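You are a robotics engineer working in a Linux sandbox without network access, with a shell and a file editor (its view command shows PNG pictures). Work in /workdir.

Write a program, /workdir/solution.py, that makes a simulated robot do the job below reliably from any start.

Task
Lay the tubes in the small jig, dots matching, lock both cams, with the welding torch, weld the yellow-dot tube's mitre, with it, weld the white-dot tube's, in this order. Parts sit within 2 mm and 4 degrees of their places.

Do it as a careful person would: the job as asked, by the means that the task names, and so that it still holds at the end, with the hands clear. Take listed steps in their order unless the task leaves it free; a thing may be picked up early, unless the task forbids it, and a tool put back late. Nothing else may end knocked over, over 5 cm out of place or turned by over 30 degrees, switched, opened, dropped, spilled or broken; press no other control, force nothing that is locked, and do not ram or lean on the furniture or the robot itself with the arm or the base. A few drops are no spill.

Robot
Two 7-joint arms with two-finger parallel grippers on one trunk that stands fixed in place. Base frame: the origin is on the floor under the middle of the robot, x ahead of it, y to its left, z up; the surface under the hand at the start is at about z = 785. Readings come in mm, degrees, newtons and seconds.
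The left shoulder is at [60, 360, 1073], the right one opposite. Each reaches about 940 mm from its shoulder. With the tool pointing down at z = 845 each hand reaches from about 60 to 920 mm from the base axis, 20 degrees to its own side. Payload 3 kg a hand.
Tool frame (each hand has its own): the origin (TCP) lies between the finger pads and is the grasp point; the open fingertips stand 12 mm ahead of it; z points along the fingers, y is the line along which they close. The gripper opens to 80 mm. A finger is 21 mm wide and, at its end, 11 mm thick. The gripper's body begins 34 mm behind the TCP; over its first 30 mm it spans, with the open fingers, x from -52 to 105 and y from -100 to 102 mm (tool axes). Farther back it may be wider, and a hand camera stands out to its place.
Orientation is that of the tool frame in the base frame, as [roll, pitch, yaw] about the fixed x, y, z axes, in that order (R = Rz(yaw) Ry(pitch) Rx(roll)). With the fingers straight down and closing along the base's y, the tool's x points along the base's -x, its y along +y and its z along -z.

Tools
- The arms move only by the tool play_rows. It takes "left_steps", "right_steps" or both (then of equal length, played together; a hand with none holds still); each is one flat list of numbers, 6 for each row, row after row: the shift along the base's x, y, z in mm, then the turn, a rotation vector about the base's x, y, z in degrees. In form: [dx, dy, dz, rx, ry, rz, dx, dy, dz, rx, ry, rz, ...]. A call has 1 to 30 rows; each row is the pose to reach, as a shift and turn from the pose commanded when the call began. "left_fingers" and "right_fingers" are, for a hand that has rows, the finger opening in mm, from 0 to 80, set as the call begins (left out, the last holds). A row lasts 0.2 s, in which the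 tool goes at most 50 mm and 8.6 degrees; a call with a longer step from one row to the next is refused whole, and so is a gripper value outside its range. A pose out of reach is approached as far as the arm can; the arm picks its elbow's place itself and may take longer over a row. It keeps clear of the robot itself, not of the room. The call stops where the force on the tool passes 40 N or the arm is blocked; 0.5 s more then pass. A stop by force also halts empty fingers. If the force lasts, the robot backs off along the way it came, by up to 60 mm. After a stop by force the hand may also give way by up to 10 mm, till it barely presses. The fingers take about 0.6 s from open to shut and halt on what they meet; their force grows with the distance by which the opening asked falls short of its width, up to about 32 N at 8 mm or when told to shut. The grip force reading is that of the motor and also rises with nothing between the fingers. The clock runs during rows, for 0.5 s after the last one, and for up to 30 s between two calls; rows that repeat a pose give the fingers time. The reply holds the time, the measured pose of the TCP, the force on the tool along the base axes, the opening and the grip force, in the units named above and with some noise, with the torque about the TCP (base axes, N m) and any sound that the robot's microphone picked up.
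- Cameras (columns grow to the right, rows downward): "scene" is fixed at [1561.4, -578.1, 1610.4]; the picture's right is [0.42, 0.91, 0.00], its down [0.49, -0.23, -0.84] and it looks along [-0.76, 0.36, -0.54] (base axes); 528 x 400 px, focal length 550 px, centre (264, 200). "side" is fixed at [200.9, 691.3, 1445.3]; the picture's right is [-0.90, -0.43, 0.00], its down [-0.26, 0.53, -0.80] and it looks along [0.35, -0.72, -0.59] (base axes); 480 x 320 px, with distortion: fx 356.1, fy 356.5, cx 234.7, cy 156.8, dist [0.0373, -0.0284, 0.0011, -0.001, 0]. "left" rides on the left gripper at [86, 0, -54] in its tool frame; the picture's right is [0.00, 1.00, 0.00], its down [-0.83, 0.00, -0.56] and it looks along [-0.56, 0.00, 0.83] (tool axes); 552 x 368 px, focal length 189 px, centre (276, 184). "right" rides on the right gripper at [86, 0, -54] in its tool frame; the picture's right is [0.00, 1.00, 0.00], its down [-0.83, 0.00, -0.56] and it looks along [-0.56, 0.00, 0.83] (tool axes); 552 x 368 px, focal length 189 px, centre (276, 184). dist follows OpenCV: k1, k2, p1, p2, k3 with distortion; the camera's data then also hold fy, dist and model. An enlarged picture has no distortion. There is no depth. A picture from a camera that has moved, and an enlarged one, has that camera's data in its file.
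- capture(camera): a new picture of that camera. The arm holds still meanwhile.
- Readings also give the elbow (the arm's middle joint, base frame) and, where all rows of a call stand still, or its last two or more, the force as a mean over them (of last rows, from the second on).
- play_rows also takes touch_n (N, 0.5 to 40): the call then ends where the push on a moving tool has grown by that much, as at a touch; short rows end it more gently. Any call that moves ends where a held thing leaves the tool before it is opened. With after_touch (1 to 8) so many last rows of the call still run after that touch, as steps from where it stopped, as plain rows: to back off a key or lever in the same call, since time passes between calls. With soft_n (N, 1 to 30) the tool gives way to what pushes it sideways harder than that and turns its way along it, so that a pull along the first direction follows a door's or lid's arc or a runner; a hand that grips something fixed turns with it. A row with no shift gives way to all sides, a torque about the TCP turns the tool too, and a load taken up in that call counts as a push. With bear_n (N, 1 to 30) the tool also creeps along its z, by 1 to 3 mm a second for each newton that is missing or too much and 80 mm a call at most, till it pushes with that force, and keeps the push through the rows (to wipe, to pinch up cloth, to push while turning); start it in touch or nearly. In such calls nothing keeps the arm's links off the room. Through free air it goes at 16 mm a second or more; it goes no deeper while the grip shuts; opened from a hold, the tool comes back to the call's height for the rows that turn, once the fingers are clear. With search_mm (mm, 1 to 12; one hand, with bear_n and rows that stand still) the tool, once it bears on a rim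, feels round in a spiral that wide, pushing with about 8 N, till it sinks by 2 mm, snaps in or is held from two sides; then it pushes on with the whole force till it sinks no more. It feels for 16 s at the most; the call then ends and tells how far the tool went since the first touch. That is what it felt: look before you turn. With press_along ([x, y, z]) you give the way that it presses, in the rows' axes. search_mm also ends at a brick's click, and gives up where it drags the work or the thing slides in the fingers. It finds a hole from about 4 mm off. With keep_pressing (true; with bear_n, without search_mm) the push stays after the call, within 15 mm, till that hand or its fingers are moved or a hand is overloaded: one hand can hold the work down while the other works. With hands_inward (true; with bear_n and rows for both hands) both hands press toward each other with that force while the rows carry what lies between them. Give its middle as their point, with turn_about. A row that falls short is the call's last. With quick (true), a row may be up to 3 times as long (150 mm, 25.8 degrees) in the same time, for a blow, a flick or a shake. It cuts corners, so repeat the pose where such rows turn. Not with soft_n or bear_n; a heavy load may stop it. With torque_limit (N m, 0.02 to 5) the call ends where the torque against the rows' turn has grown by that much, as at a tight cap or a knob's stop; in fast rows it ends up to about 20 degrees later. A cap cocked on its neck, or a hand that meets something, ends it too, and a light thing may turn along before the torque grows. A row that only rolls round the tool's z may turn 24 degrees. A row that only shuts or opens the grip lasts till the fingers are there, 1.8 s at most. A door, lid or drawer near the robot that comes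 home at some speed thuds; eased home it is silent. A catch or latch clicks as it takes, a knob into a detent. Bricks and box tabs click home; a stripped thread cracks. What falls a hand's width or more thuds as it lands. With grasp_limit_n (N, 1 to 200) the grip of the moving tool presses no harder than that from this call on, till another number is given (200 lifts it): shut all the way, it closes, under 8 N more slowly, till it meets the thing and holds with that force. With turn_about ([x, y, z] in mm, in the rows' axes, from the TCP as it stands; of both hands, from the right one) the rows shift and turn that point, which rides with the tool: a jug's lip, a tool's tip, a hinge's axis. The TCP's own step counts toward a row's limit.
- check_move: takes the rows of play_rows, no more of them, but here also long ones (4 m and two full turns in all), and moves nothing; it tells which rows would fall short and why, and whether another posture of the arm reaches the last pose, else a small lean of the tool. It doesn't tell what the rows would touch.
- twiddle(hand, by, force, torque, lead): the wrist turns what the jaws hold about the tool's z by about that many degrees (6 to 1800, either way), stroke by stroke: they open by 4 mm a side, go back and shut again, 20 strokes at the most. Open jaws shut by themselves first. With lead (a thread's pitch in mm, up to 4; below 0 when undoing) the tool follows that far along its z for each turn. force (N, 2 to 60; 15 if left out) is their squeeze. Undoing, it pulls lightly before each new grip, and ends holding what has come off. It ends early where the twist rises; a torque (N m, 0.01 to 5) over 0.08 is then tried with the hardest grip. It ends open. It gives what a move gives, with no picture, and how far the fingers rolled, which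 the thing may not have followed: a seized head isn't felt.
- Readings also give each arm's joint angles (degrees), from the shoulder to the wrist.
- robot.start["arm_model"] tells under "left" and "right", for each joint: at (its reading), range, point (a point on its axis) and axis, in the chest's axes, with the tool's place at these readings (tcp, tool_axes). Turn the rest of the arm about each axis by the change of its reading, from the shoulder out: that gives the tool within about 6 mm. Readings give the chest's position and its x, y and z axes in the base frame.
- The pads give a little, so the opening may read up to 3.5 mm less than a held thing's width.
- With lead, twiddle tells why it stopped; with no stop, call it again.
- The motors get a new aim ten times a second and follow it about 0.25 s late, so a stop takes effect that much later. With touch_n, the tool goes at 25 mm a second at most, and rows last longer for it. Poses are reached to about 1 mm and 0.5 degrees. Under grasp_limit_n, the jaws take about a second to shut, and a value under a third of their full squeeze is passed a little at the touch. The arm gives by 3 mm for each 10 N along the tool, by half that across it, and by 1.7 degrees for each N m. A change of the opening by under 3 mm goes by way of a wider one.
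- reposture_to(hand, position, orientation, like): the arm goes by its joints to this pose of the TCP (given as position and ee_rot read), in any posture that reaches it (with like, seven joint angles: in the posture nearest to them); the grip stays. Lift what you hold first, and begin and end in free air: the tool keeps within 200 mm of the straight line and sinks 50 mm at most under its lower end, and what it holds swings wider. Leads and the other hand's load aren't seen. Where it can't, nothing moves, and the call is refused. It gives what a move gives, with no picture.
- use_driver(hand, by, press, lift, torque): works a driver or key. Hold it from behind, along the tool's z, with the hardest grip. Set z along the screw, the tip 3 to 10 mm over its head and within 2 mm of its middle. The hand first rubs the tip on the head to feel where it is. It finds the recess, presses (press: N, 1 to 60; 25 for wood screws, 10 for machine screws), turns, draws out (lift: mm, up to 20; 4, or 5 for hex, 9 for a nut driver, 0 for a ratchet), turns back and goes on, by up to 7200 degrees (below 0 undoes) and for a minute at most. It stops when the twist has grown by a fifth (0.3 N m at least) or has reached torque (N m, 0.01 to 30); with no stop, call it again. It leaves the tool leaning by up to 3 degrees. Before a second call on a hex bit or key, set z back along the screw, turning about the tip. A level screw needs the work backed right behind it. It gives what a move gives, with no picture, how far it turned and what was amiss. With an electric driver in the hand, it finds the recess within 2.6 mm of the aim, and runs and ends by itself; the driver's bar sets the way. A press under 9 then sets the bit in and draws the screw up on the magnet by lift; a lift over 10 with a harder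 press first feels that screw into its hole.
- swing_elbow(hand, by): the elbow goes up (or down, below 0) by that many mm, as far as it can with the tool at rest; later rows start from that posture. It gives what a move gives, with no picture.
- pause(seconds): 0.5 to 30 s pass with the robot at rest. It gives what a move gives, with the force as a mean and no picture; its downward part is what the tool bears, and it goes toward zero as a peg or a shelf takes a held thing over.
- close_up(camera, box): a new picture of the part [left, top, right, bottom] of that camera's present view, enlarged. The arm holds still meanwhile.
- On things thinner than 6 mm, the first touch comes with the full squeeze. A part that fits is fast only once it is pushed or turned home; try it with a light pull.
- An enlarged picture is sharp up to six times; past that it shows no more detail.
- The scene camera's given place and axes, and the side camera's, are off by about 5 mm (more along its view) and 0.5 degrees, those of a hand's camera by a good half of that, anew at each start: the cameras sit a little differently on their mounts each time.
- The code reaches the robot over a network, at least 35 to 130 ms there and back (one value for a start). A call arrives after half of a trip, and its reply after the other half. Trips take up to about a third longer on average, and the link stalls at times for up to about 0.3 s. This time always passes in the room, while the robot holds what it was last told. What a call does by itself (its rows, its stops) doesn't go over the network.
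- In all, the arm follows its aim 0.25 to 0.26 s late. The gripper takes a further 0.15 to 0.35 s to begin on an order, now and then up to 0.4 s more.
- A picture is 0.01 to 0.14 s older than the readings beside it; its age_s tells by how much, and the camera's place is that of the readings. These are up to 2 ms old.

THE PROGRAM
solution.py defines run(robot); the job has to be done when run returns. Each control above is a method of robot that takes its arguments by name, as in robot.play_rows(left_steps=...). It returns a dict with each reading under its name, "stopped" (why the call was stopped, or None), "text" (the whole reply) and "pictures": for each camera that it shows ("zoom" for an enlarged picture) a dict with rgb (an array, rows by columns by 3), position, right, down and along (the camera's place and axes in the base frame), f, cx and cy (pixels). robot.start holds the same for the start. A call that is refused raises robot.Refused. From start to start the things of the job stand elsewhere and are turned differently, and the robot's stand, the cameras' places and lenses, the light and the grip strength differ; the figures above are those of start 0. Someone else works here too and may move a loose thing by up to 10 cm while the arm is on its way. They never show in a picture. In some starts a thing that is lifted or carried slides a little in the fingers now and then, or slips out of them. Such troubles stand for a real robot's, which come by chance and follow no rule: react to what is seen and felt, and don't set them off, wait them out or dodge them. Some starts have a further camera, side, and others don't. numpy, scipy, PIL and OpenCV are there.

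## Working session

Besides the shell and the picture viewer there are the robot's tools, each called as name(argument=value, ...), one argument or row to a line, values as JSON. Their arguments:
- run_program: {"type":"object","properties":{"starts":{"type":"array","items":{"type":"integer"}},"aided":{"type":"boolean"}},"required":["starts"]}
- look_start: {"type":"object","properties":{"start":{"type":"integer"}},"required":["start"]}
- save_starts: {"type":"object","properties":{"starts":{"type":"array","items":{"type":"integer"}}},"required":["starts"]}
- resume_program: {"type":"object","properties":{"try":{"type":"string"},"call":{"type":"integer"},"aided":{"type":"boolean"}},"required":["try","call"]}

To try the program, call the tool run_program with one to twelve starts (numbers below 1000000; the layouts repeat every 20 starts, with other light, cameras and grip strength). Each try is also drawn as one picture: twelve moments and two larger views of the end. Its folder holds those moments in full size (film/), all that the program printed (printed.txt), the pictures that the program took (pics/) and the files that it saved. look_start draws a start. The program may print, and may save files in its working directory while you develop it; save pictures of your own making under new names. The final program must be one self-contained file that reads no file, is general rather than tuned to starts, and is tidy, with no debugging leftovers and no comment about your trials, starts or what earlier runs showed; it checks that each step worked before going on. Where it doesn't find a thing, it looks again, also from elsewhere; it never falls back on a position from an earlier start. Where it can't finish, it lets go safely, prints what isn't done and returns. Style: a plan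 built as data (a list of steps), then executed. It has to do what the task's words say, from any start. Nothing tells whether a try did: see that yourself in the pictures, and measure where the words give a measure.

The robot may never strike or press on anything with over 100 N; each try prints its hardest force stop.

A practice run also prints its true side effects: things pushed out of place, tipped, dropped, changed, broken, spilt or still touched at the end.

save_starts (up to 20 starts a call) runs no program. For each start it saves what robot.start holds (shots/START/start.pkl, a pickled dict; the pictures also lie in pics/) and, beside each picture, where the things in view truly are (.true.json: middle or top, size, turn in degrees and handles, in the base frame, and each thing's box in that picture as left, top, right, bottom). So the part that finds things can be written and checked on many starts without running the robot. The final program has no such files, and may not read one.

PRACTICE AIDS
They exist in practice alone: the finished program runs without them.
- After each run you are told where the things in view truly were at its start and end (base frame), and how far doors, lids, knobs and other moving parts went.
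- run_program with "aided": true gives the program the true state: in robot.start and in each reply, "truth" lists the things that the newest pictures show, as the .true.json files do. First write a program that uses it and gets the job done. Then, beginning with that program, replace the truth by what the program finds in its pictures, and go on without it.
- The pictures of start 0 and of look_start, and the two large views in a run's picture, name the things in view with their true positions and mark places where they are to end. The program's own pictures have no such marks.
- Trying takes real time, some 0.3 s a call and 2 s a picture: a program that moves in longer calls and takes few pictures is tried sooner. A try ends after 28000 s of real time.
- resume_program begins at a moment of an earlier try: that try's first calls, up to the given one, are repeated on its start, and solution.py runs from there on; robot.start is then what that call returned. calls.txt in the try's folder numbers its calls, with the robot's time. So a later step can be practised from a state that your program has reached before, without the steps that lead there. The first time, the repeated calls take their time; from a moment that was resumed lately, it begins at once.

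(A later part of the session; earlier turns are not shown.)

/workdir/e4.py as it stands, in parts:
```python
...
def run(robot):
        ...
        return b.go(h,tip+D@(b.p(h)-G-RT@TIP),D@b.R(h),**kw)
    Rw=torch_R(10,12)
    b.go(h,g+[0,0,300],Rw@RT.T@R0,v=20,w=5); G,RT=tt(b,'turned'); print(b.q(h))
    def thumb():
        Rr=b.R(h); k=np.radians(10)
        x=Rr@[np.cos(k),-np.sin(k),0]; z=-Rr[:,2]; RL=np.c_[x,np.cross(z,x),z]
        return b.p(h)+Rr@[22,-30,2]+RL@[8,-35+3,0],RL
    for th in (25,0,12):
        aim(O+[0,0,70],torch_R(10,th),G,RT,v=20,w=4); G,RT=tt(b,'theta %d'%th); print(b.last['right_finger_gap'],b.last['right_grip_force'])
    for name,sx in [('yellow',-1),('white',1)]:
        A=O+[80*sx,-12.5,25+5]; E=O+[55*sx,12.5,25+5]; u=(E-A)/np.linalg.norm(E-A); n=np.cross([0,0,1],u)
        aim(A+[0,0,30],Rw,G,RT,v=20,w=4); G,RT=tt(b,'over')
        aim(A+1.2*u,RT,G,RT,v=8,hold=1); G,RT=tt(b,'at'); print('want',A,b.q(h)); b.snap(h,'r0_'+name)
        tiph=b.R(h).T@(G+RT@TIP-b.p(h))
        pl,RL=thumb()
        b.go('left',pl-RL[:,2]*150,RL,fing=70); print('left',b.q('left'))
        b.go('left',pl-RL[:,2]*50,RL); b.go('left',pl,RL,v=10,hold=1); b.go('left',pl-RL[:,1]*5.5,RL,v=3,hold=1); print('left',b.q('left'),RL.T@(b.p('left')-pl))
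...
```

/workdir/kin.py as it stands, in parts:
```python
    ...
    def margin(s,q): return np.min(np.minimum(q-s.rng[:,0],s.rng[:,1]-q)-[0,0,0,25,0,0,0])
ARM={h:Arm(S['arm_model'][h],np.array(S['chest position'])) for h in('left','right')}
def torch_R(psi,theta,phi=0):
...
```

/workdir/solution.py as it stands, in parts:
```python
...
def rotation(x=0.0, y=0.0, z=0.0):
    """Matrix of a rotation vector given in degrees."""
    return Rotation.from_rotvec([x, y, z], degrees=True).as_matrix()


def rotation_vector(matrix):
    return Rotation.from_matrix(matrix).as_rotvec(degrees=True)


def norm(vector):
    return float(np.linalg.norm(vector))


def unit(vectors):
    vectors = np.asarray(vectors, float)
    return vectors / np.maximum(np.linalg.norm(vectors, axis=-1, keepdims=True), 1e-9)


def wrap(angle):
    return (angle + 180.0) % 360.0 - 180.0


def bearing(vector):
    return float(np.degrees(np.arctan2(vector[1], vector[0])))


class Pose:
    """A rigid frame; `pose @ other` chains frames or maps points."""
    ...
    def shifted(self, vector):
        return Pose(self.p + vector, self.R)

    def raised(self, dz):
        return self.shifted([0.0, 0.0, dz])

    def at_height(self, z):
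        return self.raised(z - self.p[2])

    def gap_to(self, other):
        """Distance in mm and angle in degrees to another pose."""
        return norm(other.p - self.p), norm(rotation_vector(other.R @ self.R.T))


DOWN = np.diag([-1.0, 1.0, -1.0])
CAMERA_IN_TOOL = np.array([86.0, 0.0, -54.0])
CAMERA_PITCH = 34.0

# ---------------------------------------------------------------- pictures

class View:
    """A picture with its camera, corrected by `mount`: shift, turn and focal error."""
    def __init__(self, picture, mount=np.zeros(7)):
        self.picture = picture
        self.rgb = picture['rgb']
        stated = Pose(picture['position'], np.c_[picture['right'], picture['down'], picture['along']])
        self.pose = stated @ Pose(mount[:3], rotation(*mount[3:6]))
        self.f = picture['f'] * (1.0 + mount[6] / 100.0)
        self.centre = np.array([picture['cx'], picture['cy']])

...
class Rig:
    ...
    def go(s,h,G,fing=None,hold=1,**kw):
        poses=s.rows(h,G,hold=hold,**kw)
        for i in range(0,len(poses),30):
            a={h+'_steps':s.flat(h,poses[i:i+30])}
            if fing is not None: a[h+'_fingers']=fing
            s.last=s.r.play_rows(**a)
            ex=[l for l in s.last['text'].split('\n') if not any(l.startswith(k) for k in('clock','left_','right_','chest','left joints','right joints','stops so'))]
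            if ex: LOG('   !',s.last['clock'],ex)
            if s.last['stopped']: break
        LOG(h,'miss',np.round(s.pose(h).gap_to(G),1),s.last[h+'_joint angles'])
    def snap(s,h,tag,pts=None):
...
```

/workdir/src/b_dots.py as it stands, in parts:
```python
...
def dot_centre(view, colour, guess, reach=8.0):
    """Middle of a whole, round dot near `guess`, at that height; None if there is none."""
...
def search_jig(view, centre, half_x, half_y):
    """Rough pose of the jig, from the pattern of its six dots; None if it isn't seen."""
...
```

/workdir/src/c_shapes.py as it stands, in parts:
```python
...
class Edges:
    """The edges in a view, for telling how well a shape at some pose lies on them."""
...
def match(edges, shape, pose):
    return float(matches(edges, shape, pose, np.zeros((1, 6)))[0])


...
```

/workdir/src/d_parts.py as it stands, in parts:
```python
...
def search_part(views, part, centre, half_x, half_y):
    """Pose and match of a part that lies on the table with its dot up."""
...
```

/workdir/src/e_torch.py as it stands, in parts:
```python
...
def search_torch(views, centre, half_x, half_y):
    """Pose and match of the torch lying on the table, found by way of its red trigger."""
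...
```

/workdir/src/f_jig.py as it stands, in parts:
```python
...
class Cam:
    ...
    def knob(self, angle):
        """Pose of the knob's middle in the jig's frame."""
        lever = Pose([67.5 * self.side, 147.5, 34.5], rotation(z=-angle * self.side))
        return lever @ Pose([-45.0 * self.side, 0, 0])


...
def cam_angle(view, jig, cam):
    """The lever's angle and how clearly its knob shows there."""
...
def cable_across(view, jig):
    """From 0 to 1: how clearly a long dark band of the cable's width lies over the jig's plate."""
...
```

```bash
cd /workdir; cat > src/g_arms.py <<'EOF'


# ---------------------------------------------------------------- the arms

class Setback(Exception):
    """A step could not be done."""


MAX_ROWS = 30
CLEAR_Z = TABLE_Z + 120.0


def viewpoint(target, distance, yaw, slant):
    """Tool pose whose camera sees `target` above the fingers, `slant` degrees off the vertical."""
    R = rotation(z=yaw) @ rotation(y=CAMERA_PITCH - slant - 15) @ DOWN
    sight = rotation(z=yaw) @ rotation(y=-slant) @ [0.0, 0.0, -1.0]
    return Pose(target - distance * sight - R @ CAMERA_IN_TOOL, R)


class Rig:
    """The robot and its latest readings."""

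    def __init__(self, robot):
        self.robot, self.readings = robot, robot.start
        self.left, self.right = Hand(self, 'left'), Hand(self, 'right')

    def play(self, paths, **options):
        """Run one call along {hand: poses}; False if it was stopped."""
        for hand, poses in paths.items():
            now = hand.pose
            rows = [np.r_[pose.p - now.p, rotation_vector(pose.R @ now.R.T)] for pose in poses]
            options[hand.side + '_steps'] = np.concatenate(rows).tolist()
        self.readings = self.robot.play_rows(**options)
        return not self.readings['stopped']


class Hand:
    """One arm with its gripper and camera."""

    def __init__(self, rig, side):
        self.rig, self.side, self.sign = rig, side, 1 if side == 'left' else -1
        self.shoulder = np.array(rig.readings['chest position']) + [60.0, 360.0 * self.sign, 0.0]
        self.mount = np.zeros(7)

    def reading(self, name):
        return self.rig.readings[f'{self.side}_{name}']

    @property
    def pose(self):
        turn = Rotation.from_euler('xyz', self.reading('ee_rot'), degrees=True)
        return Pose(self.reading('position'), turn.as_matrix())

    @property
    def gap(self):
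        return self.reading('finger_gap')

    def azimuth(self, point):
        return bearing(point - self.shoulder)

    def wrist_roll(self, pose):
        """About what the last joint reads at a pose, within the turn that it can make."""
        return wrap(self.sign * (bearing(pose.R[:, 1]) - 90 - self.azimuth(pose.p)) + 45) - 45

    def spare_reach(self, pose):
        """How far, in mm, the arm is from being stretched at a pose."""
        wrist = pose.p - 207.0 * pose.R[:, 2] - self.shoulder
        along = wrist @ pose.R[:, 2]
        return 719.0 - np.hypot(along, norm(wrist - along * pose.R[:, 2]) - 88.0)

    def route(self, goals, speed, turn):
        """Rows through the goals, easing into each, the way round that the wrist allows."""
        start, rows = self.pose, []
        joint = self.reading('joint angles')[6]
        roll = joint + wrap(self.wrist_roll(start) - joint)
        for goal in goals:
            spin = wrap(bearing(goal.R[:, 1]) - bearing(start.R[:, 1]))
            roll += self.sign * (spin - self.azimuth(goal.p) + self.azimuth(start.p))
            if abs(spin) > 30:
                unwind = 360 * round((self.wrist_roll(goal) - roll) / 360)
                roll, spin = roll + unwind, spin + self.sign * unwind
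            tilt = rotation_vector(rotation(z=-spin) @ goal.R @ start.R.T)
            count = int(1.5 * max(norm(goal.p - start.p) / speed, (abs(spin) + norm(tilt)) / turn)) + 1
            for t in np.arange(1, count + 1) / count:
                s = t * t * (3 - 2 * t)
                rows.append(Pose(start.p + s * (goal.p - start.p),
                                 rotation(z=s * spin) @ rotation(*(s * tilt)) @ start.R))
            start = goal
        return rows

    def follow(self, rows, fingers=None, **options):
        """Play any number of rows; False if they were stopped or the arm fell well short."""
        if fingers is not None:
            options[self.side + '_fingers'] = fingers
        calls = -(-len(rows) // MAX_ROWS)
        size = -(-len(rows) // calls)
        for first in range(0, len(rows), size):
            chunk = rows[first:first + size]
            distance, angle = self.pose.gap_to(chunk[0])
            if distance > 49 or angle > 8.5:
                chunk = (self.route(chunk[:1], 45, 8) + chunk[1:])[:MAX_ROWS]
            if not self.rig.play({self: chunk}, **options) or not self.is_at(chunk[-1], 15, 8):
                return False
        return True

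    def is_at(self, pose, distance, angle):
        return all(np.less(self.pose.gap_to(pose), (distance, angle)))

    def move(self, *goals, speed=45.0, turn=8.0, exact=False, **options):
        """Go through the goals in straight lines; False if the hand didn't get there."""
        arrived = self.follow(self.route(goals, speed, turn) + [goals[-1]], **options)
        for _ in range(2 if exact else 0):
            if arrived and not self.is_at(goals[-1], 0.4, 0.2):
                arrived = self.follow([goals[-1]] * 2, **options)
        return arrived

    def feel_toward(self, goal, force, step=3.0):
        """Go slowly toward a pose till something is touched; returns the distance left."""
        start = self.pose
        count = int(norm(goal.p - start.p) / step) + 1
        self.follow([Pose(start.p + (goal.p - start.p) * (k + 1) / count, goal.R) for k in range(count)],
                    touch_n=force)
        return norm(goal.p - self.pose.p)

    def set_fingers(self, opening):
        self.follow([self.pose] * 4, fingers=opening)

    def travel(self, goal, **options):
        """Take the empty hand to a pose, passing over what stands on the table."""
        start = self.pose
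        stops = [pose.at_height(CLEAR_Z) for pose in (start, goal) if pose.p[2] < CLEAR_Z - 5]
        arrived = self.move(*stops, goal, **options)
        if self.rig.readings['stopped']:
            raise Setback(f'the {self.side} arm met something on its way')
        return arrived

    def straighten(self, goal):
        """Reach a pose high up by way of the joints, with the elbow on top; False if refused."""
        self.move(self.pose.at_height(max(self.pose.p[2], goal.p[2])))
        like = [-self.sign * self.azimuth(goal.p), 20, 0, 110, 0, 55, self.wrist_roll(goal)]
        try:
            self.rig.readings = self.rig.robot.reposture_to(
                hand=self.side, position=goal.p.tolist(), like=like,
                orientation=Rotation.from_matrix(goal.R).as_euler('xyz', degrees=True).tolist())
        except self.rig.robot.Refused:
            return False
        return True

    def untwist(self):
        """Bring the shoulder back to its plain posture if it has wound up."""
        if abs(self.reading('joint angles')[2]) > 60:
            self.straighten(self.pose.at_height(max(self.pose.p[2], CLEAR_Z + 100)))

    def picture(self, around=None, radius=0.0):
        """A view from rest: the whole picture, or enlarged to a ball round a point."""
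        self.rig.readings = self.rig.robot.pause(seconds=0.5)
        if around is None:
            return View(self.rig.robot.capture(camera=self.side)['pictures'][self.side], self.mount)
        camera = self.pose @ Pose(CAMERA_IN_TOOL, rotation(y=-CAMERA_PITCH) @ rotation(z=90))
        ball = camera.inverse @ (around + radius * np.vstack([np.eye(3), -np.eye(3)]))
        pixels = np.clip(ball[:, :2] / np.maximum(ball[:, 2:], 1) * 189.3 + [276, 184], 0, [552, 368])
        if np.ptp(pixels, axis=0).min() < 20:
            return self.picture()
        box = np.r_[pixels.min(0), pixels.max(0)].astype(int).tolist()
        return View(self.rig.robot.close_up(camera=self.side, box=box)['pictures']['zoom'], self.mount)

    def look(self, target, distance, yaw, slant, radius=None):
        """Go to a viewpoint, drawn in if it is out of reach, and take a picture."""
        goal = viewpoint(target, distance, yaw, slant)
        while self.spare_reach(goal) < 20:
            goal = goal.shifted(10 * unit(self.shoulder - goal.p))
        self.travel(goal)
        return self.picture(target, radius) if radius else self.picture()
EOF
cat > src/h_job.py <<'EOF'


# ---------------------------------------------------------------- the job

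ATTEMPTS = 5
PART_OPENING = 35.0
CARRY_HEIGHT = 52.0
TORCH_GRIP = Pose([8.0, 0.0, 1.5], rotation(z=180))
TRIGGER_OPENING = 70.0
# Left tool pose in the torch's frame with one finger 3 mm off the trigger; it pushes along its -y.
TRIGGER_REST = Pose([-14.0, 30.0, 2.0], rotation(z=-10) @ DOWN) @ Pose([8.0, -32.0, 0.0])
TRIGGER_READY, TRIGGER_PRESSED, TRIGGER_RELEASED = 5.5, 10.0, 4.5
WELD_STEP = 5.0 * 0.2
TIP_HEIGHT = 5.0
SEAM_LENGTH = SECTION * np.sqrt(2)


def torch_turn(heading, pitch, roll):
    """Orientation of the torch: tail to `heading`, raised by `pitch`, trigger rolled under by `roll`."""
    return rotation(z=heading) @ rotation(y=-pitch) @ rotation(x=180 + roll)


class Job:
    def __init__(self, robot):
        self.rig = Rig(robot)
        self.left, self.right = self.rig.left, self.rig.right
        self.jig = None
        self.cable_on_jig = False
        self.places = {}
        self.torch_rest = None
        self.torch_in_hand = None

    # ------------------------------------------------------------ finding the jig

    def park(self, hand):
        hand.travel(Pose([540.0, 440.0 * hand.sign, CLEAR_Z + 150], DOWN))

    def find_jig(self):
        self.park(self.left)
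        for x, y, yaw in [(560, -120, 20), (640, 40, 50), (450, -40, 0), (600, -320, -20)]:
            view = self.right.look(np.array([x, y, TABLE_Z]), 400, yaw, 12, radius=280)
            self.jig = search_jig(view, (x, y), 300, 300)
            if self.jig is not None:
                break
        else:
            raise Setback('the jig was not found')
        views = self.calibrate(self.right, [(210, 0, 35), (200, -50, 20), (190, 110, 20)])
        self.cable_on_jig = np.mean([cable_across(view, self.jig) for view in views]) > 0.5

    def calibrate(self, hand, viewpoints):
        """Measure the hand's camera and the jig together, with more pictures while they disagree."""
        middle, pictures = self.jig @ [0, 45, 0], []
        for extra_turn in (0, 25, -25):
            for distance, yaw, slant in viewpoints:
                pictures.append(hand.look(middle, distance, hand.azimuth(middle) + yaw + extra_turn, slant).picture)
            result = calibrate(pictures, self.jig)
            if result is not None:
                hand.mount, self.jig = result
                return [View(picture, hand.mount) for picture in pictures]
        raise Setback("the jig's dots could not be measured")

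    def clear_jig(self):
        """Get the right arm out of the way, and with it the torch's cable if that lies on the jig."""
        if self.cable_on_jig:
            self.take_torch()
            self.hold_torch_aside()
        else:
            self.park(self.right)

    def measure_jig(self):
        self.calibrate(self.left, [(200, 60, 22), (220, 0, 45), (190, -55, 25), (190, -125, 20)])

    # ------------------------------------------------------------ laying the parts

    def find_part(self, part):
        if part not in self.places:
            middle = self.jig @ [-20, 390, 15]
            views = [self.left.look(middle, 370, yaw, slant, radius=240)
                     for yaw, slant in [(-160, 25), (-90, 30), (20, 22)]]
            for other in (BAR, YELLOW, WHITE):
                pose, quality = search_part(views, other, middle, 220, 260)
                if quality > 0.42:
                    self.places[other] = pose
        return self.places.pop(part, None)

    def choose_grip(self, part, pose):
        """Tool pose in the part's frame; it leans toward the shoulder where the seat is far off."""
        def grip(side, lean):
            along = 0.0 if part is BAR else -8.0 - lean
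            return Pose([along, 0.0, 11.5], rotation(y=-lean) @ rotation(z=side) @ DOWN)

        seat = self.jig @ part.seat
        side = min((0, 180) if part is BAR else (0,), key=lambda side: max(
            abs(self.left.wrist_roll(place @ grip(side, 0)) + 45) for place in (pose, seat)))
        lean = next((lean for lean in range(0, 15, 2) if self.left.spare_reach(seat @ grip(side, lean)) > 20), 15)
        return grip(side, lean)

    def pick_part(self, part, pose):
        """Take hold of a part after a last look at it; returns the grip, or None if it isn't held."""
        hand, grip = self.left, self.choose_grip(part, pose)
        hand.untwist()
        above = (pose @ grip).raised(32)
        if not hand.travel(above, fingers=PART_OPENING):
            if not (hand.straighten(above.raised(120)) and hand.move(above)):
                return None
        view = hand.picture()
        dot = dot_centre(view, part.colour, pose @ DOT_IN_PART, 6.0)
        if dot is None:
            return None
        pose, quality = fit([Edges(view, 1.2)], part.shape, Pose(dot - DOT_IN_PART, pose.R), (0.3, 0.3, 0, 0, 0, 1.5))
        if quality < 0.3:
            return None
        hand.move((pose @ grip).raised(20), exact=True)
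        if hand.feel_toward(pose @ grip, 8, step=5) > 3:
            return None
        hand.set_fingers(0)
        if abs(hand.gap - SECTION) > 3:
            hand.set_fingers(PART_OPENING)
            return None
        return pose.inverse @ hand.pose

    def holds_part(self):
        return abs(self.left.gap - SECTION) < 3

    def look_at_grip(self, part, grip):
        """The grip as the camera sees it now."""
        view = self.left.picture()
        pose = self.left.pose @ grip.inverse
        pose, _ = fit([Edges(view, 4.0)], part.shape, pose, (4, 0, 2, 0, 3, 0), grip.p)
        pose, quality = fit([Edges(view, 1.2)], part.shape, pose, (1, 0.3, 0.7, 0.3, 1, 0.2), grip.p)
        return pose.inverse @ self.left.pose

    def seat_part(self, part, grip):
        """Carry the held part to its slot and lower it in; False if it didn't go down."""
        hand, seat = self.left, self.jig @ part.seat
        back = self.jig.R[:, 1]
        lead, slack = (2.5, 2.5) if part is BAR else (5.0, 1.5)
        over = (seat @ grip).shifted(lead * back).raised(CARRY_HEIGHT)
        hand.move(hand.pose.at_height(over.p[2]), over, speed=35)
        for shift in (0.0, -1.2, 1.2):
            if not self.holds_part():
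                return False
            grip = self.look_at_grip(part, grip)
            down = (seat @ grip).shifted((slack + shift) * back)
            near = down.shifted((lead - slack) * back)
            if hand.move(near.raised(35), near.raised(20), down.raised(20), speed=10, exact=True, touch_n=10):
                if hand.feel_toward(down.raised(-2), 10) < 4:
                    if part is BAR:
                        hand.feel_toward(hand.pose.shifted(-(slack + shift + 1.5) * back).raised(0.5), 4, step=1.5)
                    return True
            hand.move(over, speed=15)
        return False

    def is_seated(self, part, view):
        dot = dot_centre(view, part.colour, self.jig @ part.seat @ DOT_IN_PART)
        if dot is None:
            return False
        x, y, _ = self.jig.inverse @ dot - part.seat @ DOT_IN_PART
        return abs(x) < 2.0 and -2.0 < y < (2.0 if part is BAR else 4.0)

    def lay(self, part):
        for _ in range(ATTEMPTS):
            pose = self.find_part(part)
            grip = pose and self.pick_part(part, pose)
            if not grip:
                continue
            if not self.seat_part(part, grip) and self.holds_part():
                self.left.move(self.left.pose.at_height(CLEAR_Z), (pose @ grip).at_height(CLEAR_Z), (pose @ grip).raised(20))
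                self.left.feel_toward((pose @ grip).raised(-3), 6)
            self.left.set_fingers(PART_OPENING)
            self.left.move(self.left.pose.raised(35), speed=15)
            if self.is_seated(part, self.left.picture()):
                return
        raise Setback(f'the {part.name} could not be seated')

    # ------------------------------------------------------------ locking the cams

    def lock(self, cam):
        hand = self.left

        def grip(angle):
            return self.jig @ cam.knob(angle) @ Pose([0, 0, 3.5], rotation(z=90 - 90 * cam.side) @ DOWN)

        def seen_angle():
            return cam_angle(hand.picture(), self.jig, cam)[0]

        hand.untwist()
        hand.travel(grip(0).at_height(CLEAR_Z), fingers=30)
        for _ in range(3):
            angle = max(seen_angle(), 0.0)
            if angle > 84:
                return
            hand.move(grip(angle).raised(25), exact=True)
            if hand.feel_toward(grip(angle), 8, step=5) < 3:
                hand.set_fingers(0)
                if 14 < hand.gap < 21:
                    hand.follow([grip(a) for a in np.linspace(angle, 91.5, 29)] + [grip(91.5)])
                hand.set_fingers(30)
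            hand.move(hand.pose.at_height(CLEAR_Z), speed=25)
        if seen_angle() <= 84:
            raise Setback(f'the {cam.colour} cam did not lock')

    def check_parts(self):
        view = self.left.look(self.jig @ [0, 40, SECTION], 170, -90, 45)
        for part in (BAR, YELLOW, WHITE):
            if not self.is_seated(part, view):
                raise Setback(f'the {part.name} is off its place')

    # ------------------------------------------------------------ handling the torch

    def find_torch(self):
        middle = self.jig @ [-30, -230, 15]
        for yaw, slant in [(20, 8), (80, 15), (-40, 15)]:
            view = self.right.look(middle, 400, yaw, slant, radius=290)
            pose, quality = search_torch([view], middle, 220, 240)
            if quality > 0.42:
                return pose
        return None

    def holds_torch(self):
        return abs(self.right.gap - 2 * HANDLE_RADIUS + 2.5) < 4

    def take_torch(self):
        hand = self.right
        if self.torch_in_hand is not None and self.holds_torch():
            return
        self.park(self.left)
        for _ in range(ATTEMPTS):
            pose = self.find_torch()
            if pose is None:
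                continue
            pose = Pose(pose.p, torch_turn(pose.yaw, 0, 0))
            hand.travel((pose @ TORCH_GRIP).raised(55), fingers=60)
            view = hand.picture()
            pose, _ = fit([Edges(view, 3.0)], HANDLE, pose, (4, 3, 0, 0, 0, 2))
            pose, quality = fit([Edges(view, 1.5)], HANDLE, pose, (2, 1, 0, 0, 0, 0.5))
            if quality < 0.4:
                continue
            hand.move((pose @ TORCH_GRIP).raised(35))
            if hand.feel_toward(pose @ TORCH_GRIP, 10, step=5) > 4:
                continue
            hand.set_fingers(0)
            if self.holds_torch():
                self.torch_rest, self.torch_in_hand = pose, TORCH_GRIP.inverse
                hand.move(*self.lifting_path(), speed=22, turn=6)
                if self.holds_torch():
                    return
            hand.set_fingers(60)
        raise Setback('the torch could not be picked up')

    def lifting_path(self):
        """Tool poses that raise the torch and only then stand it up, so that its cable unwinds."""
        place, heading = (self.torch_rest @ TORCH_GRIP).p, self.torch_rest.yaw
        stages = [(50, heading, 5, 0), (130, heading, 10, 0), (200, heading, 14, 40),
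                  (250, heading - 5, 22, 80), (350, self.jig.yaw + 12, 52, 90)]
        return [Pose(place + [0, 0, rise], torch_turn(*angles) @ TORCH_GRIP.R) for rise, *angles in stages]

    def look_at_torch(self):
        """Update how the torch sits in the fingers from the right hand's own camera."""
        view = self.right.picture()
        coarse, tool = [Edges(view, 4.0)], self.right.pose
        twists = [tool @ Pose(R=rotation(y=twist)) @ TORCH_GRIP.inverse for twist in np.arange(-24, 25, 1.5)]
        pose = max(twists + [tool @ self.torch_in_hand], key=lambda pose: match(coarse, HANDLE, pose))
        pose, _ = fit(coarse, HANDLE, pose, (3, 0, 2, 3, 2, 0), TORCH_GRIP.p)
        pose, quality = fit([Edges(view, 1.5)], HANDLE, pose, (1, 0.3, 0.7, 2, 0.7, 0.3), TORCH_GRIP.p)
        self.torch_in_hand = tool.inverse @ pose
        return quality

    def torch_at(self, tip, turn):
        """Tool pose that puts the wire's tip at a point."""
        return Pose(tip, turn) @ Pose(-WIRE_TIP) @ self.torch_in_hand.inverse

    def hold_torch_aside(self):
        self.look_at_torch()
        turn = torch_turn(self.jig.yaw + 12, 52, 90)
        self.right.move(self.torch_at(self.jig @ [-60, -200, 90], turn), speed=25, turn=5)

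    def put_torch_back(self):
        hand = self.right
        self.park(self.left)
        hand.move(*self.lifting_path()[:0:-1], speed=22, turn=6)
        self.look_at_torch()
        down = self.torch_rest @ self.torch_in_hand.inverse
        hand.move(down.raised(50), speed=20, turn=5, touch_n=15)
        hand.feel_toward(down.raised(-3), 10, step=5)
        hand.set_fingers(60)
        self.torch_in_hand = None
        hand.move(hand.pose.raised(100), speed=25)
        self.park(hand)

    # ------------------------------------------------------------ welding

    def seam_point(self, part, along, height=TIP_HEIGHT):
        """A point over the top of a tube's mitre, `along` mm from the frame's outer corner."""
        inward = along / np.sqrt(2)
        return self.jig @ [np.sign(part.seat.p[0]) * (80 - inward), inward - 12.5, SECTION + height]

    def welding_turn(self):
        """The most upright stance of the torch with which both hands reach both seams."""
        def spare(turn):
            torches = [Pose(self.seam_point(part, 0), turn) @ Pose(-WIRE_TIP) for part in (YELLOW, WHITE)]
            return min(min(self.right.spare_reach(torch @ TORCH_GRIP), self.left.spare_reach(torch @ TRIGGER_REST))
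                       for torch in torches)

        turns = [torch_turn(self.jig.yaw + heading, pitch, 90) for pitch in range(52, 70, 4) for heading in (12, 8, 16)]
        return next((turn for turn in turns if spare(turn) > 25), max(turns, key=spare))

    def measure_tip(self):
        """Refine how the torch sits in the right hand from two side views by the left camera."""
        torch = self.right.pose @ self.torch_in_hand
        middle = torch @ (WIRE_TIP - 30 * NOZZLE_AXIS)
        wide, near = [], []
        for yaw in (15, -50):
            wide.append(self.left.look(middle, 200, self.left.azimuth(middle) + yaw, 60))
            near.append(self.left.picture(middle, 55))
        torch, _ = fit([Edges(view, 2.0) for view in wide], TORCH, torch, (2, 0.5, 2, 3, 2, 0.7), TORCH_GRIP.p)
        torch, _ = fit([Edges(view, 1.0) for view in wide], TORCH, torch, (1, 0.3, 1, 1, 0.5, 0.3), TORCH_GRIP.p)
        torch, _ = fit([Edges(view, 4.0) for view in near], NOZZLE, torch, (2, 2, 2, 0, 0, 0))
        torch, quality = fit([Edges(view, 1.5) for view in near], NOZZLE, torch, (0.7, 0.7, 0.7, 0, 0, 0))
        self.torch_in_hand = self.right.pose.inverse @ torch
        return quality

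    def trigger_pose(self, push):
        """Left tool pose with the trigger pushed; the right fingers centre the handle exactly."""
        held = self.torch_in_hand
        twist = np.degrees(np.arctan2(held.R[2, 0], -held.R[0, 0]))
        torch = Pose(held.p * [1, 0, 1], rotation(y=twist) @ rotation(z=180))
        return self.right.pose @ torch @ TRIGGER_REST @ Pose([0, -push, 0])

    def weld_run(self, part, start, end, depth):
        """One pull of the trigger along part of a seam; True if the switch clicked."""
        spots = np.linspace(start, end, round((end - start) / WELD_STEP) + 1)
        spots = np.r_[[start] * int(start < 3), spots, [end] * (1 + int(end > SEAM_LENGTH - 3))]
        shifts = [self.seam_point(part, spot) - self.seam_point(part, start) for spot in spots]
        pushes = [depth] * (len(spots) - 1) + [TRIGGER_RELEASED]
        self.rig.play({self.right: [self.right.pose.shifted(shift) for shift in shifts],
                       self.left: [self.trigger_pose(push).shifted(shift) for push, shift in zip(pushes, shifts)]})
        return 'click' in self.rig.readings['text']

    def weld(self, part):
        left, right, turn = self.left, self.right, self.welding_turn()
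        for height in (80, 45, 25):
            self.look_at_torch()
            right.move(self.torch_at(self.seam_point(part, 0, height), turn), speed=25, turn=5)
        self.look_at_torch()
        left.untwist()
        self.measure_tip()
        turn = (right.pose @ self.torch_in_hand).R
        right.move(self.torch_at(self.seam_point(part, 1.2), turn), speed=8, exact=True)
        rest = self.trigger_pose(0)
        left.move(left.pose @ Pose([0, 0, -60]), rest @ Pose([0, 0, -130]), fingers=TRIGGER_OPENING)
        left.move(rest @ Pose([0, 0, -40]), rest, speed=20, exact=True)
        left.move(self.trigger_pose(TRIGGER_READY), speed=4)
        for start, end in [(1.2, SEAM_LENGTH / 2), (SEAM_LENGTH / 2, SEAM_LENGTH - 1.2)]:
            self.look_at_torch_dev()
            print('click', self.weld_run(part, start, end, TRIGGER_PRESSED))
        self.look_at_torch_dev()
        rest = self.trigger_pose(0)
        left.move(rest, rest @ Pose([0, 0, -130]), speed=20)
        right.move(right.pose.raised(30), right.pose.shifted([0, -60, 50]), speed=20)
        for slant in (20, 40):
            left.look(self.seam_point(part, SEAM_LENGTH / 2, 0), 170, -90, slant, radius=35)
        left.move(left.pose.shifted([0, 120, 30]))

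    def look_at_torch_dev(self):
        self.right.picture()


PLAN = [
    ('find the jig', Job.find_jig),
    ('clear the way to the jig', Job.clear_jig),
    ('measure the jig', Job.measure_jig),
    ('lay the red-dot bar', Job.lay, BAR),
    ('lay the yellow-dot tube', Job.lay, YELLOW),
    ('lay the white-dot tube', Job.lay, WHITE),
    ('lock the yellow cam', Job.lock, YELLOW_CAM),
    ('lock the white cam', Job.lock, WHITE_CAM),
    ('check the parts', Job.check_parts),
    ('take the torch', Job.take_torch),
    ("weld the yellow-dot tube's mitre", Job.weld, YELLOW),
    ("weld the white-dot tube's mitre", Job.weld, WHITE),
    ('put the torch back', Job.put_torch_back),
]


def run(robot):
    job = Job(robot)
    for number, (title, action, *arguments) in enumerate(PLAN):
        try:
            action(job, *arguments)
        except (Setback, robot.Refused) as reason:
            print(f'Stopped: {reason}. Not done: ' + '; '.join(step[0] for step in PLAN[number:]) + '.')
            return
    print('The job is done.')
EOF
cat > hook.py <<'EOF'


# ======== development hooks ========
import pickle as _pk, sys as _sys, functools as _ft, time as _time
np.set_printoptions(precision=2,suppress=True,linewidth=200)
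_LOG=[]; _ST={'stack':[]}
def _w(*a):
    with open('log.txt','a') as f: f.write(' '*len(_ST['stack'])+' '.join(_fmt(x) for x in a)+'\n')
def _fmt(x):
    if isinstance(x,Pose): return '<%s %s>'%(np.round(x.p,1),np.round(Rotation.from_matrix(x.R).as_euler('xyz',degrees=True),1))
    if isinstance(x,(tuple,list)): return '('+' '.join(_fmt(y) for y in x)+')'
    if isinstance(x,(float,np.floating)): return '%.2f'%x
    if isinstance(x,Part): return x.colour
    if isinstance(x,Cam): return x.colour+'cam'
    if isinstance(x,(View,Job,dict)): return '.'
    return str(x)
class _Spy:
    def __init__(s,r): s.r=r; s.start=dict(r.start); s.Refused=r.Refused; s.n=0; s.last=r.start
    def __getattr__(s,k):
        def f(**a):
            s.n+=1
            try: r=getattr(s.r,k)(**a)
            except s.r.Refused as e: _w('REFUSED',k,str(e)); raise
            if k in('capture','close_up'):
                P=r['pictures'][a['camera'] if k=='capture' else 'zoom']; job=_ST['job']
                _LOG.append(dict(tag='/'.join(_ST['stack']),n=s.n,hand=a['camera'],pic=P,truth=r.get('truth'),mount=getattr(job,a['camera']).mount,jig=job.jig and (job.jig.p,job.jig.R),
                    left=(job.left.pose.p,job.left.pose.R),right=(job.right.pose.p,job.right.pose.R),held=job.torch_in_hand and (job.torch_in_hand.p,job.torch_in_hand.R)))
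                _ST['T']={t['name']:t for t in r.get('truth') or []}
                _w('#%d pic %d'%(s.n,len(_LOG)-1),a['camera'])
            else:
                s.last=r
                ex=[l for l in r['text'].split('\n') if not any(l.startswith(q) for q in('clock','left_','right_','chest','left joints','right joints','stops so'))]
                if k!='pause' or ex:
                    hs=[h for h in('left','right') if h+'_steps' in a or a.get('hand')==h]
                    _w('#%d'%s.n,r['clock'],k[:4],*[(h[0],len(a.get(h+'_steps',[]))//6,r[h+'_position'],'F',r[h+'_wrist_force'],'gap',r[h+'_finger_gap'],'q',[int(x) for x in r[h+'_joint angles']]) for h in hs],'!!' if ex else '',*ex)
            return r
        return f
def _trace(f,name):
    @_ft.wraps(f)
    def g(*a,**k):
        lab=name+''.join(':'+x.colour for x in a if isinstance(x,(Part,Cam)))
        _w('>',lab); _ST['stack'].append(lab)
        try: r=f(*a,**k)
        finally: _ST['stack'].pop()
        ex=_ST['job'].torch_in_hand if 'torch' in name or 'tip' in name else None
        _w('<',lab,r,*(['tip in hand',ex@WIRE_TIP,ex] if ex else [])); return r
    return g
_SKIP={'holds_part','holds_torch','torch_at','seam_point','trigger_pose','lifting_path','park'}
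_orig={}
for _k,_v in list(vars(Job).items()):
    if callable(_v) and not _k.startswith('_') and _k not in _SKIP: _orig[_v]=_trace(_v,_k); setattr(Job,_k,_orig[_v])
PLAN=[(t,_orig.get(f,f),*a) for t,f,*a in PLAN]
def _show(name):
    f=globals()[name]
    def g(*a,**k):
        r=f(*a,**k); _w('  =',name,r); return r
    globals()[name]=g
for _k in('search_jig','calibrate','cable_across','search_part','search_torch','cam_angle'): _show(_k)
_init=Job.__init__
def _init2(s,robot): _ST['job']=s; _init(s,robot)
Job.__init__=_init2
_run=run
def run(robot):
    t=_time.time()
    try: _run(_Spy(robot))
    finally: _pk.dump(dict(log=_LOG),open('log.pkl','wb')); _w('real s',_time.time()-t)
EOF
cat > build.sh <<'EOF'
#!/bin/bash
cd /workdir; cat src/[a-h]_*.py > main.py; cat main.py hook.py "$@" > solution.py; python3 -c "import solution"
EOF
chmod +x build.sh; ./build.sh; python3 -c "
from solution import *
print(TRIGGER_REST.p,TRIGGER_REST.R); print(torch_turn(0,52,90))
h=Pose(R=rotation(y=10))@TORCH_GRIP.inverse; print(np.degrees(np.arctan2(h.R[2,0],-h.R[0,0])))"
```

```text
[-27.44  -0.12   2.  ] [[-0.98  0.17  0.  ]
 [ 0.17  0.98  0.  ]
 [ 0.    0.   -1.  ]]
[[ 0.62  0.79  0.  ]
 [ 0.   -0.    1.  ]
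 [ 0.79 -0.62 -0.  ]]
9.999999999999998
```

run_program(
  starts=[5],
  aided=true,
)

```text
start 5: the program ran to its end; ended at 515 s after 278 calls; force stops 2, the hardest at 49 N; side effects: none; picture: runs/022_start5/film.png
truly, at the start (base frame, mm): mitred bar middle [549.0, 204.0, 797.0], turned 66.0 degrees; yellow-dot tube middle [653.0, 379.0, 797.0], turned 34.0 degrees; white-dot tube middle [515.0, 375.0, 797.0], turned -80.0 degrees; welding torch middle [592.0, -313.0, 801.0], turned -2.0 degrees; angle bracket middle [787.0, -50.0, 804.0], turned -90.0 degrees; fillet base plate middle [770.0, -50.0, 787.0], turned -90.0 degrees; torch trigger middle [603.0, -294.0, 802.0], turned to -0.0 degrees (shut 0.0, open 8.0); white cam lever middle [670.0, 60.0, 811.0], turned to 90.0 degrees (shut 0.0, open 90.0); yellow cam lever middle [560.0, 60.0, 811.0], turned to 90.0 degrees (shut 0.0, open 90.0); near frame rail middle [946.0, -8.0, 869.0], turned -90.0 degrees; channel offcut middle [810.0, 79.0, 810.0], turned -90.0 degrees; near clamp arm middle [969.0, -281.0, 900.0], turned to 1.3 degrees (shut 0.0, open 85.0); near clamp handle middle [1001.0, -281.0, 950.0], turned to -0.0 degrees (shut 0.0, open 60.0); torch cable middle [922.0, -379.0, 852.0]; channel offcut middle [810.0, 156.0, 810.0], turned -92.0 degrees; gas nozzle middle [473.0, -431.0, 800.0], turned -2.0 degrees
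truly, at the end (base frame, mm): mitred bar middle [615.0, -88.0, 807.0], turned -90.0 degrees; yellow-dot tube middle [548.0, -30.0, 807.0], turned -90.0 degrees; white-dot tube middle [683.0, -30.0, 807.0], turned -90.0 degrees; welding torch middle [604.0, -309.0, 801.0], turned 1.0 degrees; gas nozzle middle [491.0, -434.0, 800.0], turned 1.0 degrees; torch trigger middle [613.0, -289.0, 801.0], turned to -0.0 degrees (shut 0.0, open 8.0); butt joint plate middle [764.0, 390.0, 787.0], turned -90.0 degrees; butt joint plate middle [816.0, 390.0, 787.0], turned -90.0 degrees; box section offcut middle [830.0, 592.0, 812.0], turned 0.0 degrees; torch cable middle [911.0, -376.0, 851.0]; tube offcut middle [838.0, -620.0, 800.0], turned -35.0 degrees; yellow cam lever middle [547.0, 72.0, 811.0], turned to -0.0 degrees (shut 0.0, open 90.0); first ram pusher middle [952.0, -466.0, 877.0], slid to 21.7 (shut 0.0, open 25.0)
truly, parts that move: torch trigger turns from 0 (shut) to 8 (open) degrees: -0 at the start, -0 to 2.9 on the way, -0 at the end; white cam lever turns from 0 (shut) to 90 (open) degrees: 90 at the start, 0.2 to 90 on the way, 0.2 at the end; yellow cam lever turns from 0 (shut) to 90 (open) degrees: 90 at the start, -0 to 90 on the way, -0 at the end; near clamp arm turns from 0 (shut) to 85 (open) degrees: 1.3 at the start, 1.3 to 1.3 on the way, 1.3 at the end; near clamp handle turns from 0 (shut) to 60 (open) degrees: -0 at the start, -0 to -0 on the way, -0 at the end; first ram pusher slides from 0 (shut) to 25 (open) mm: 21.7 at the start, 21.7 to 21.7 on the way, 21.7 at the end
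click True
click True
click False
click False
The job is done.
```

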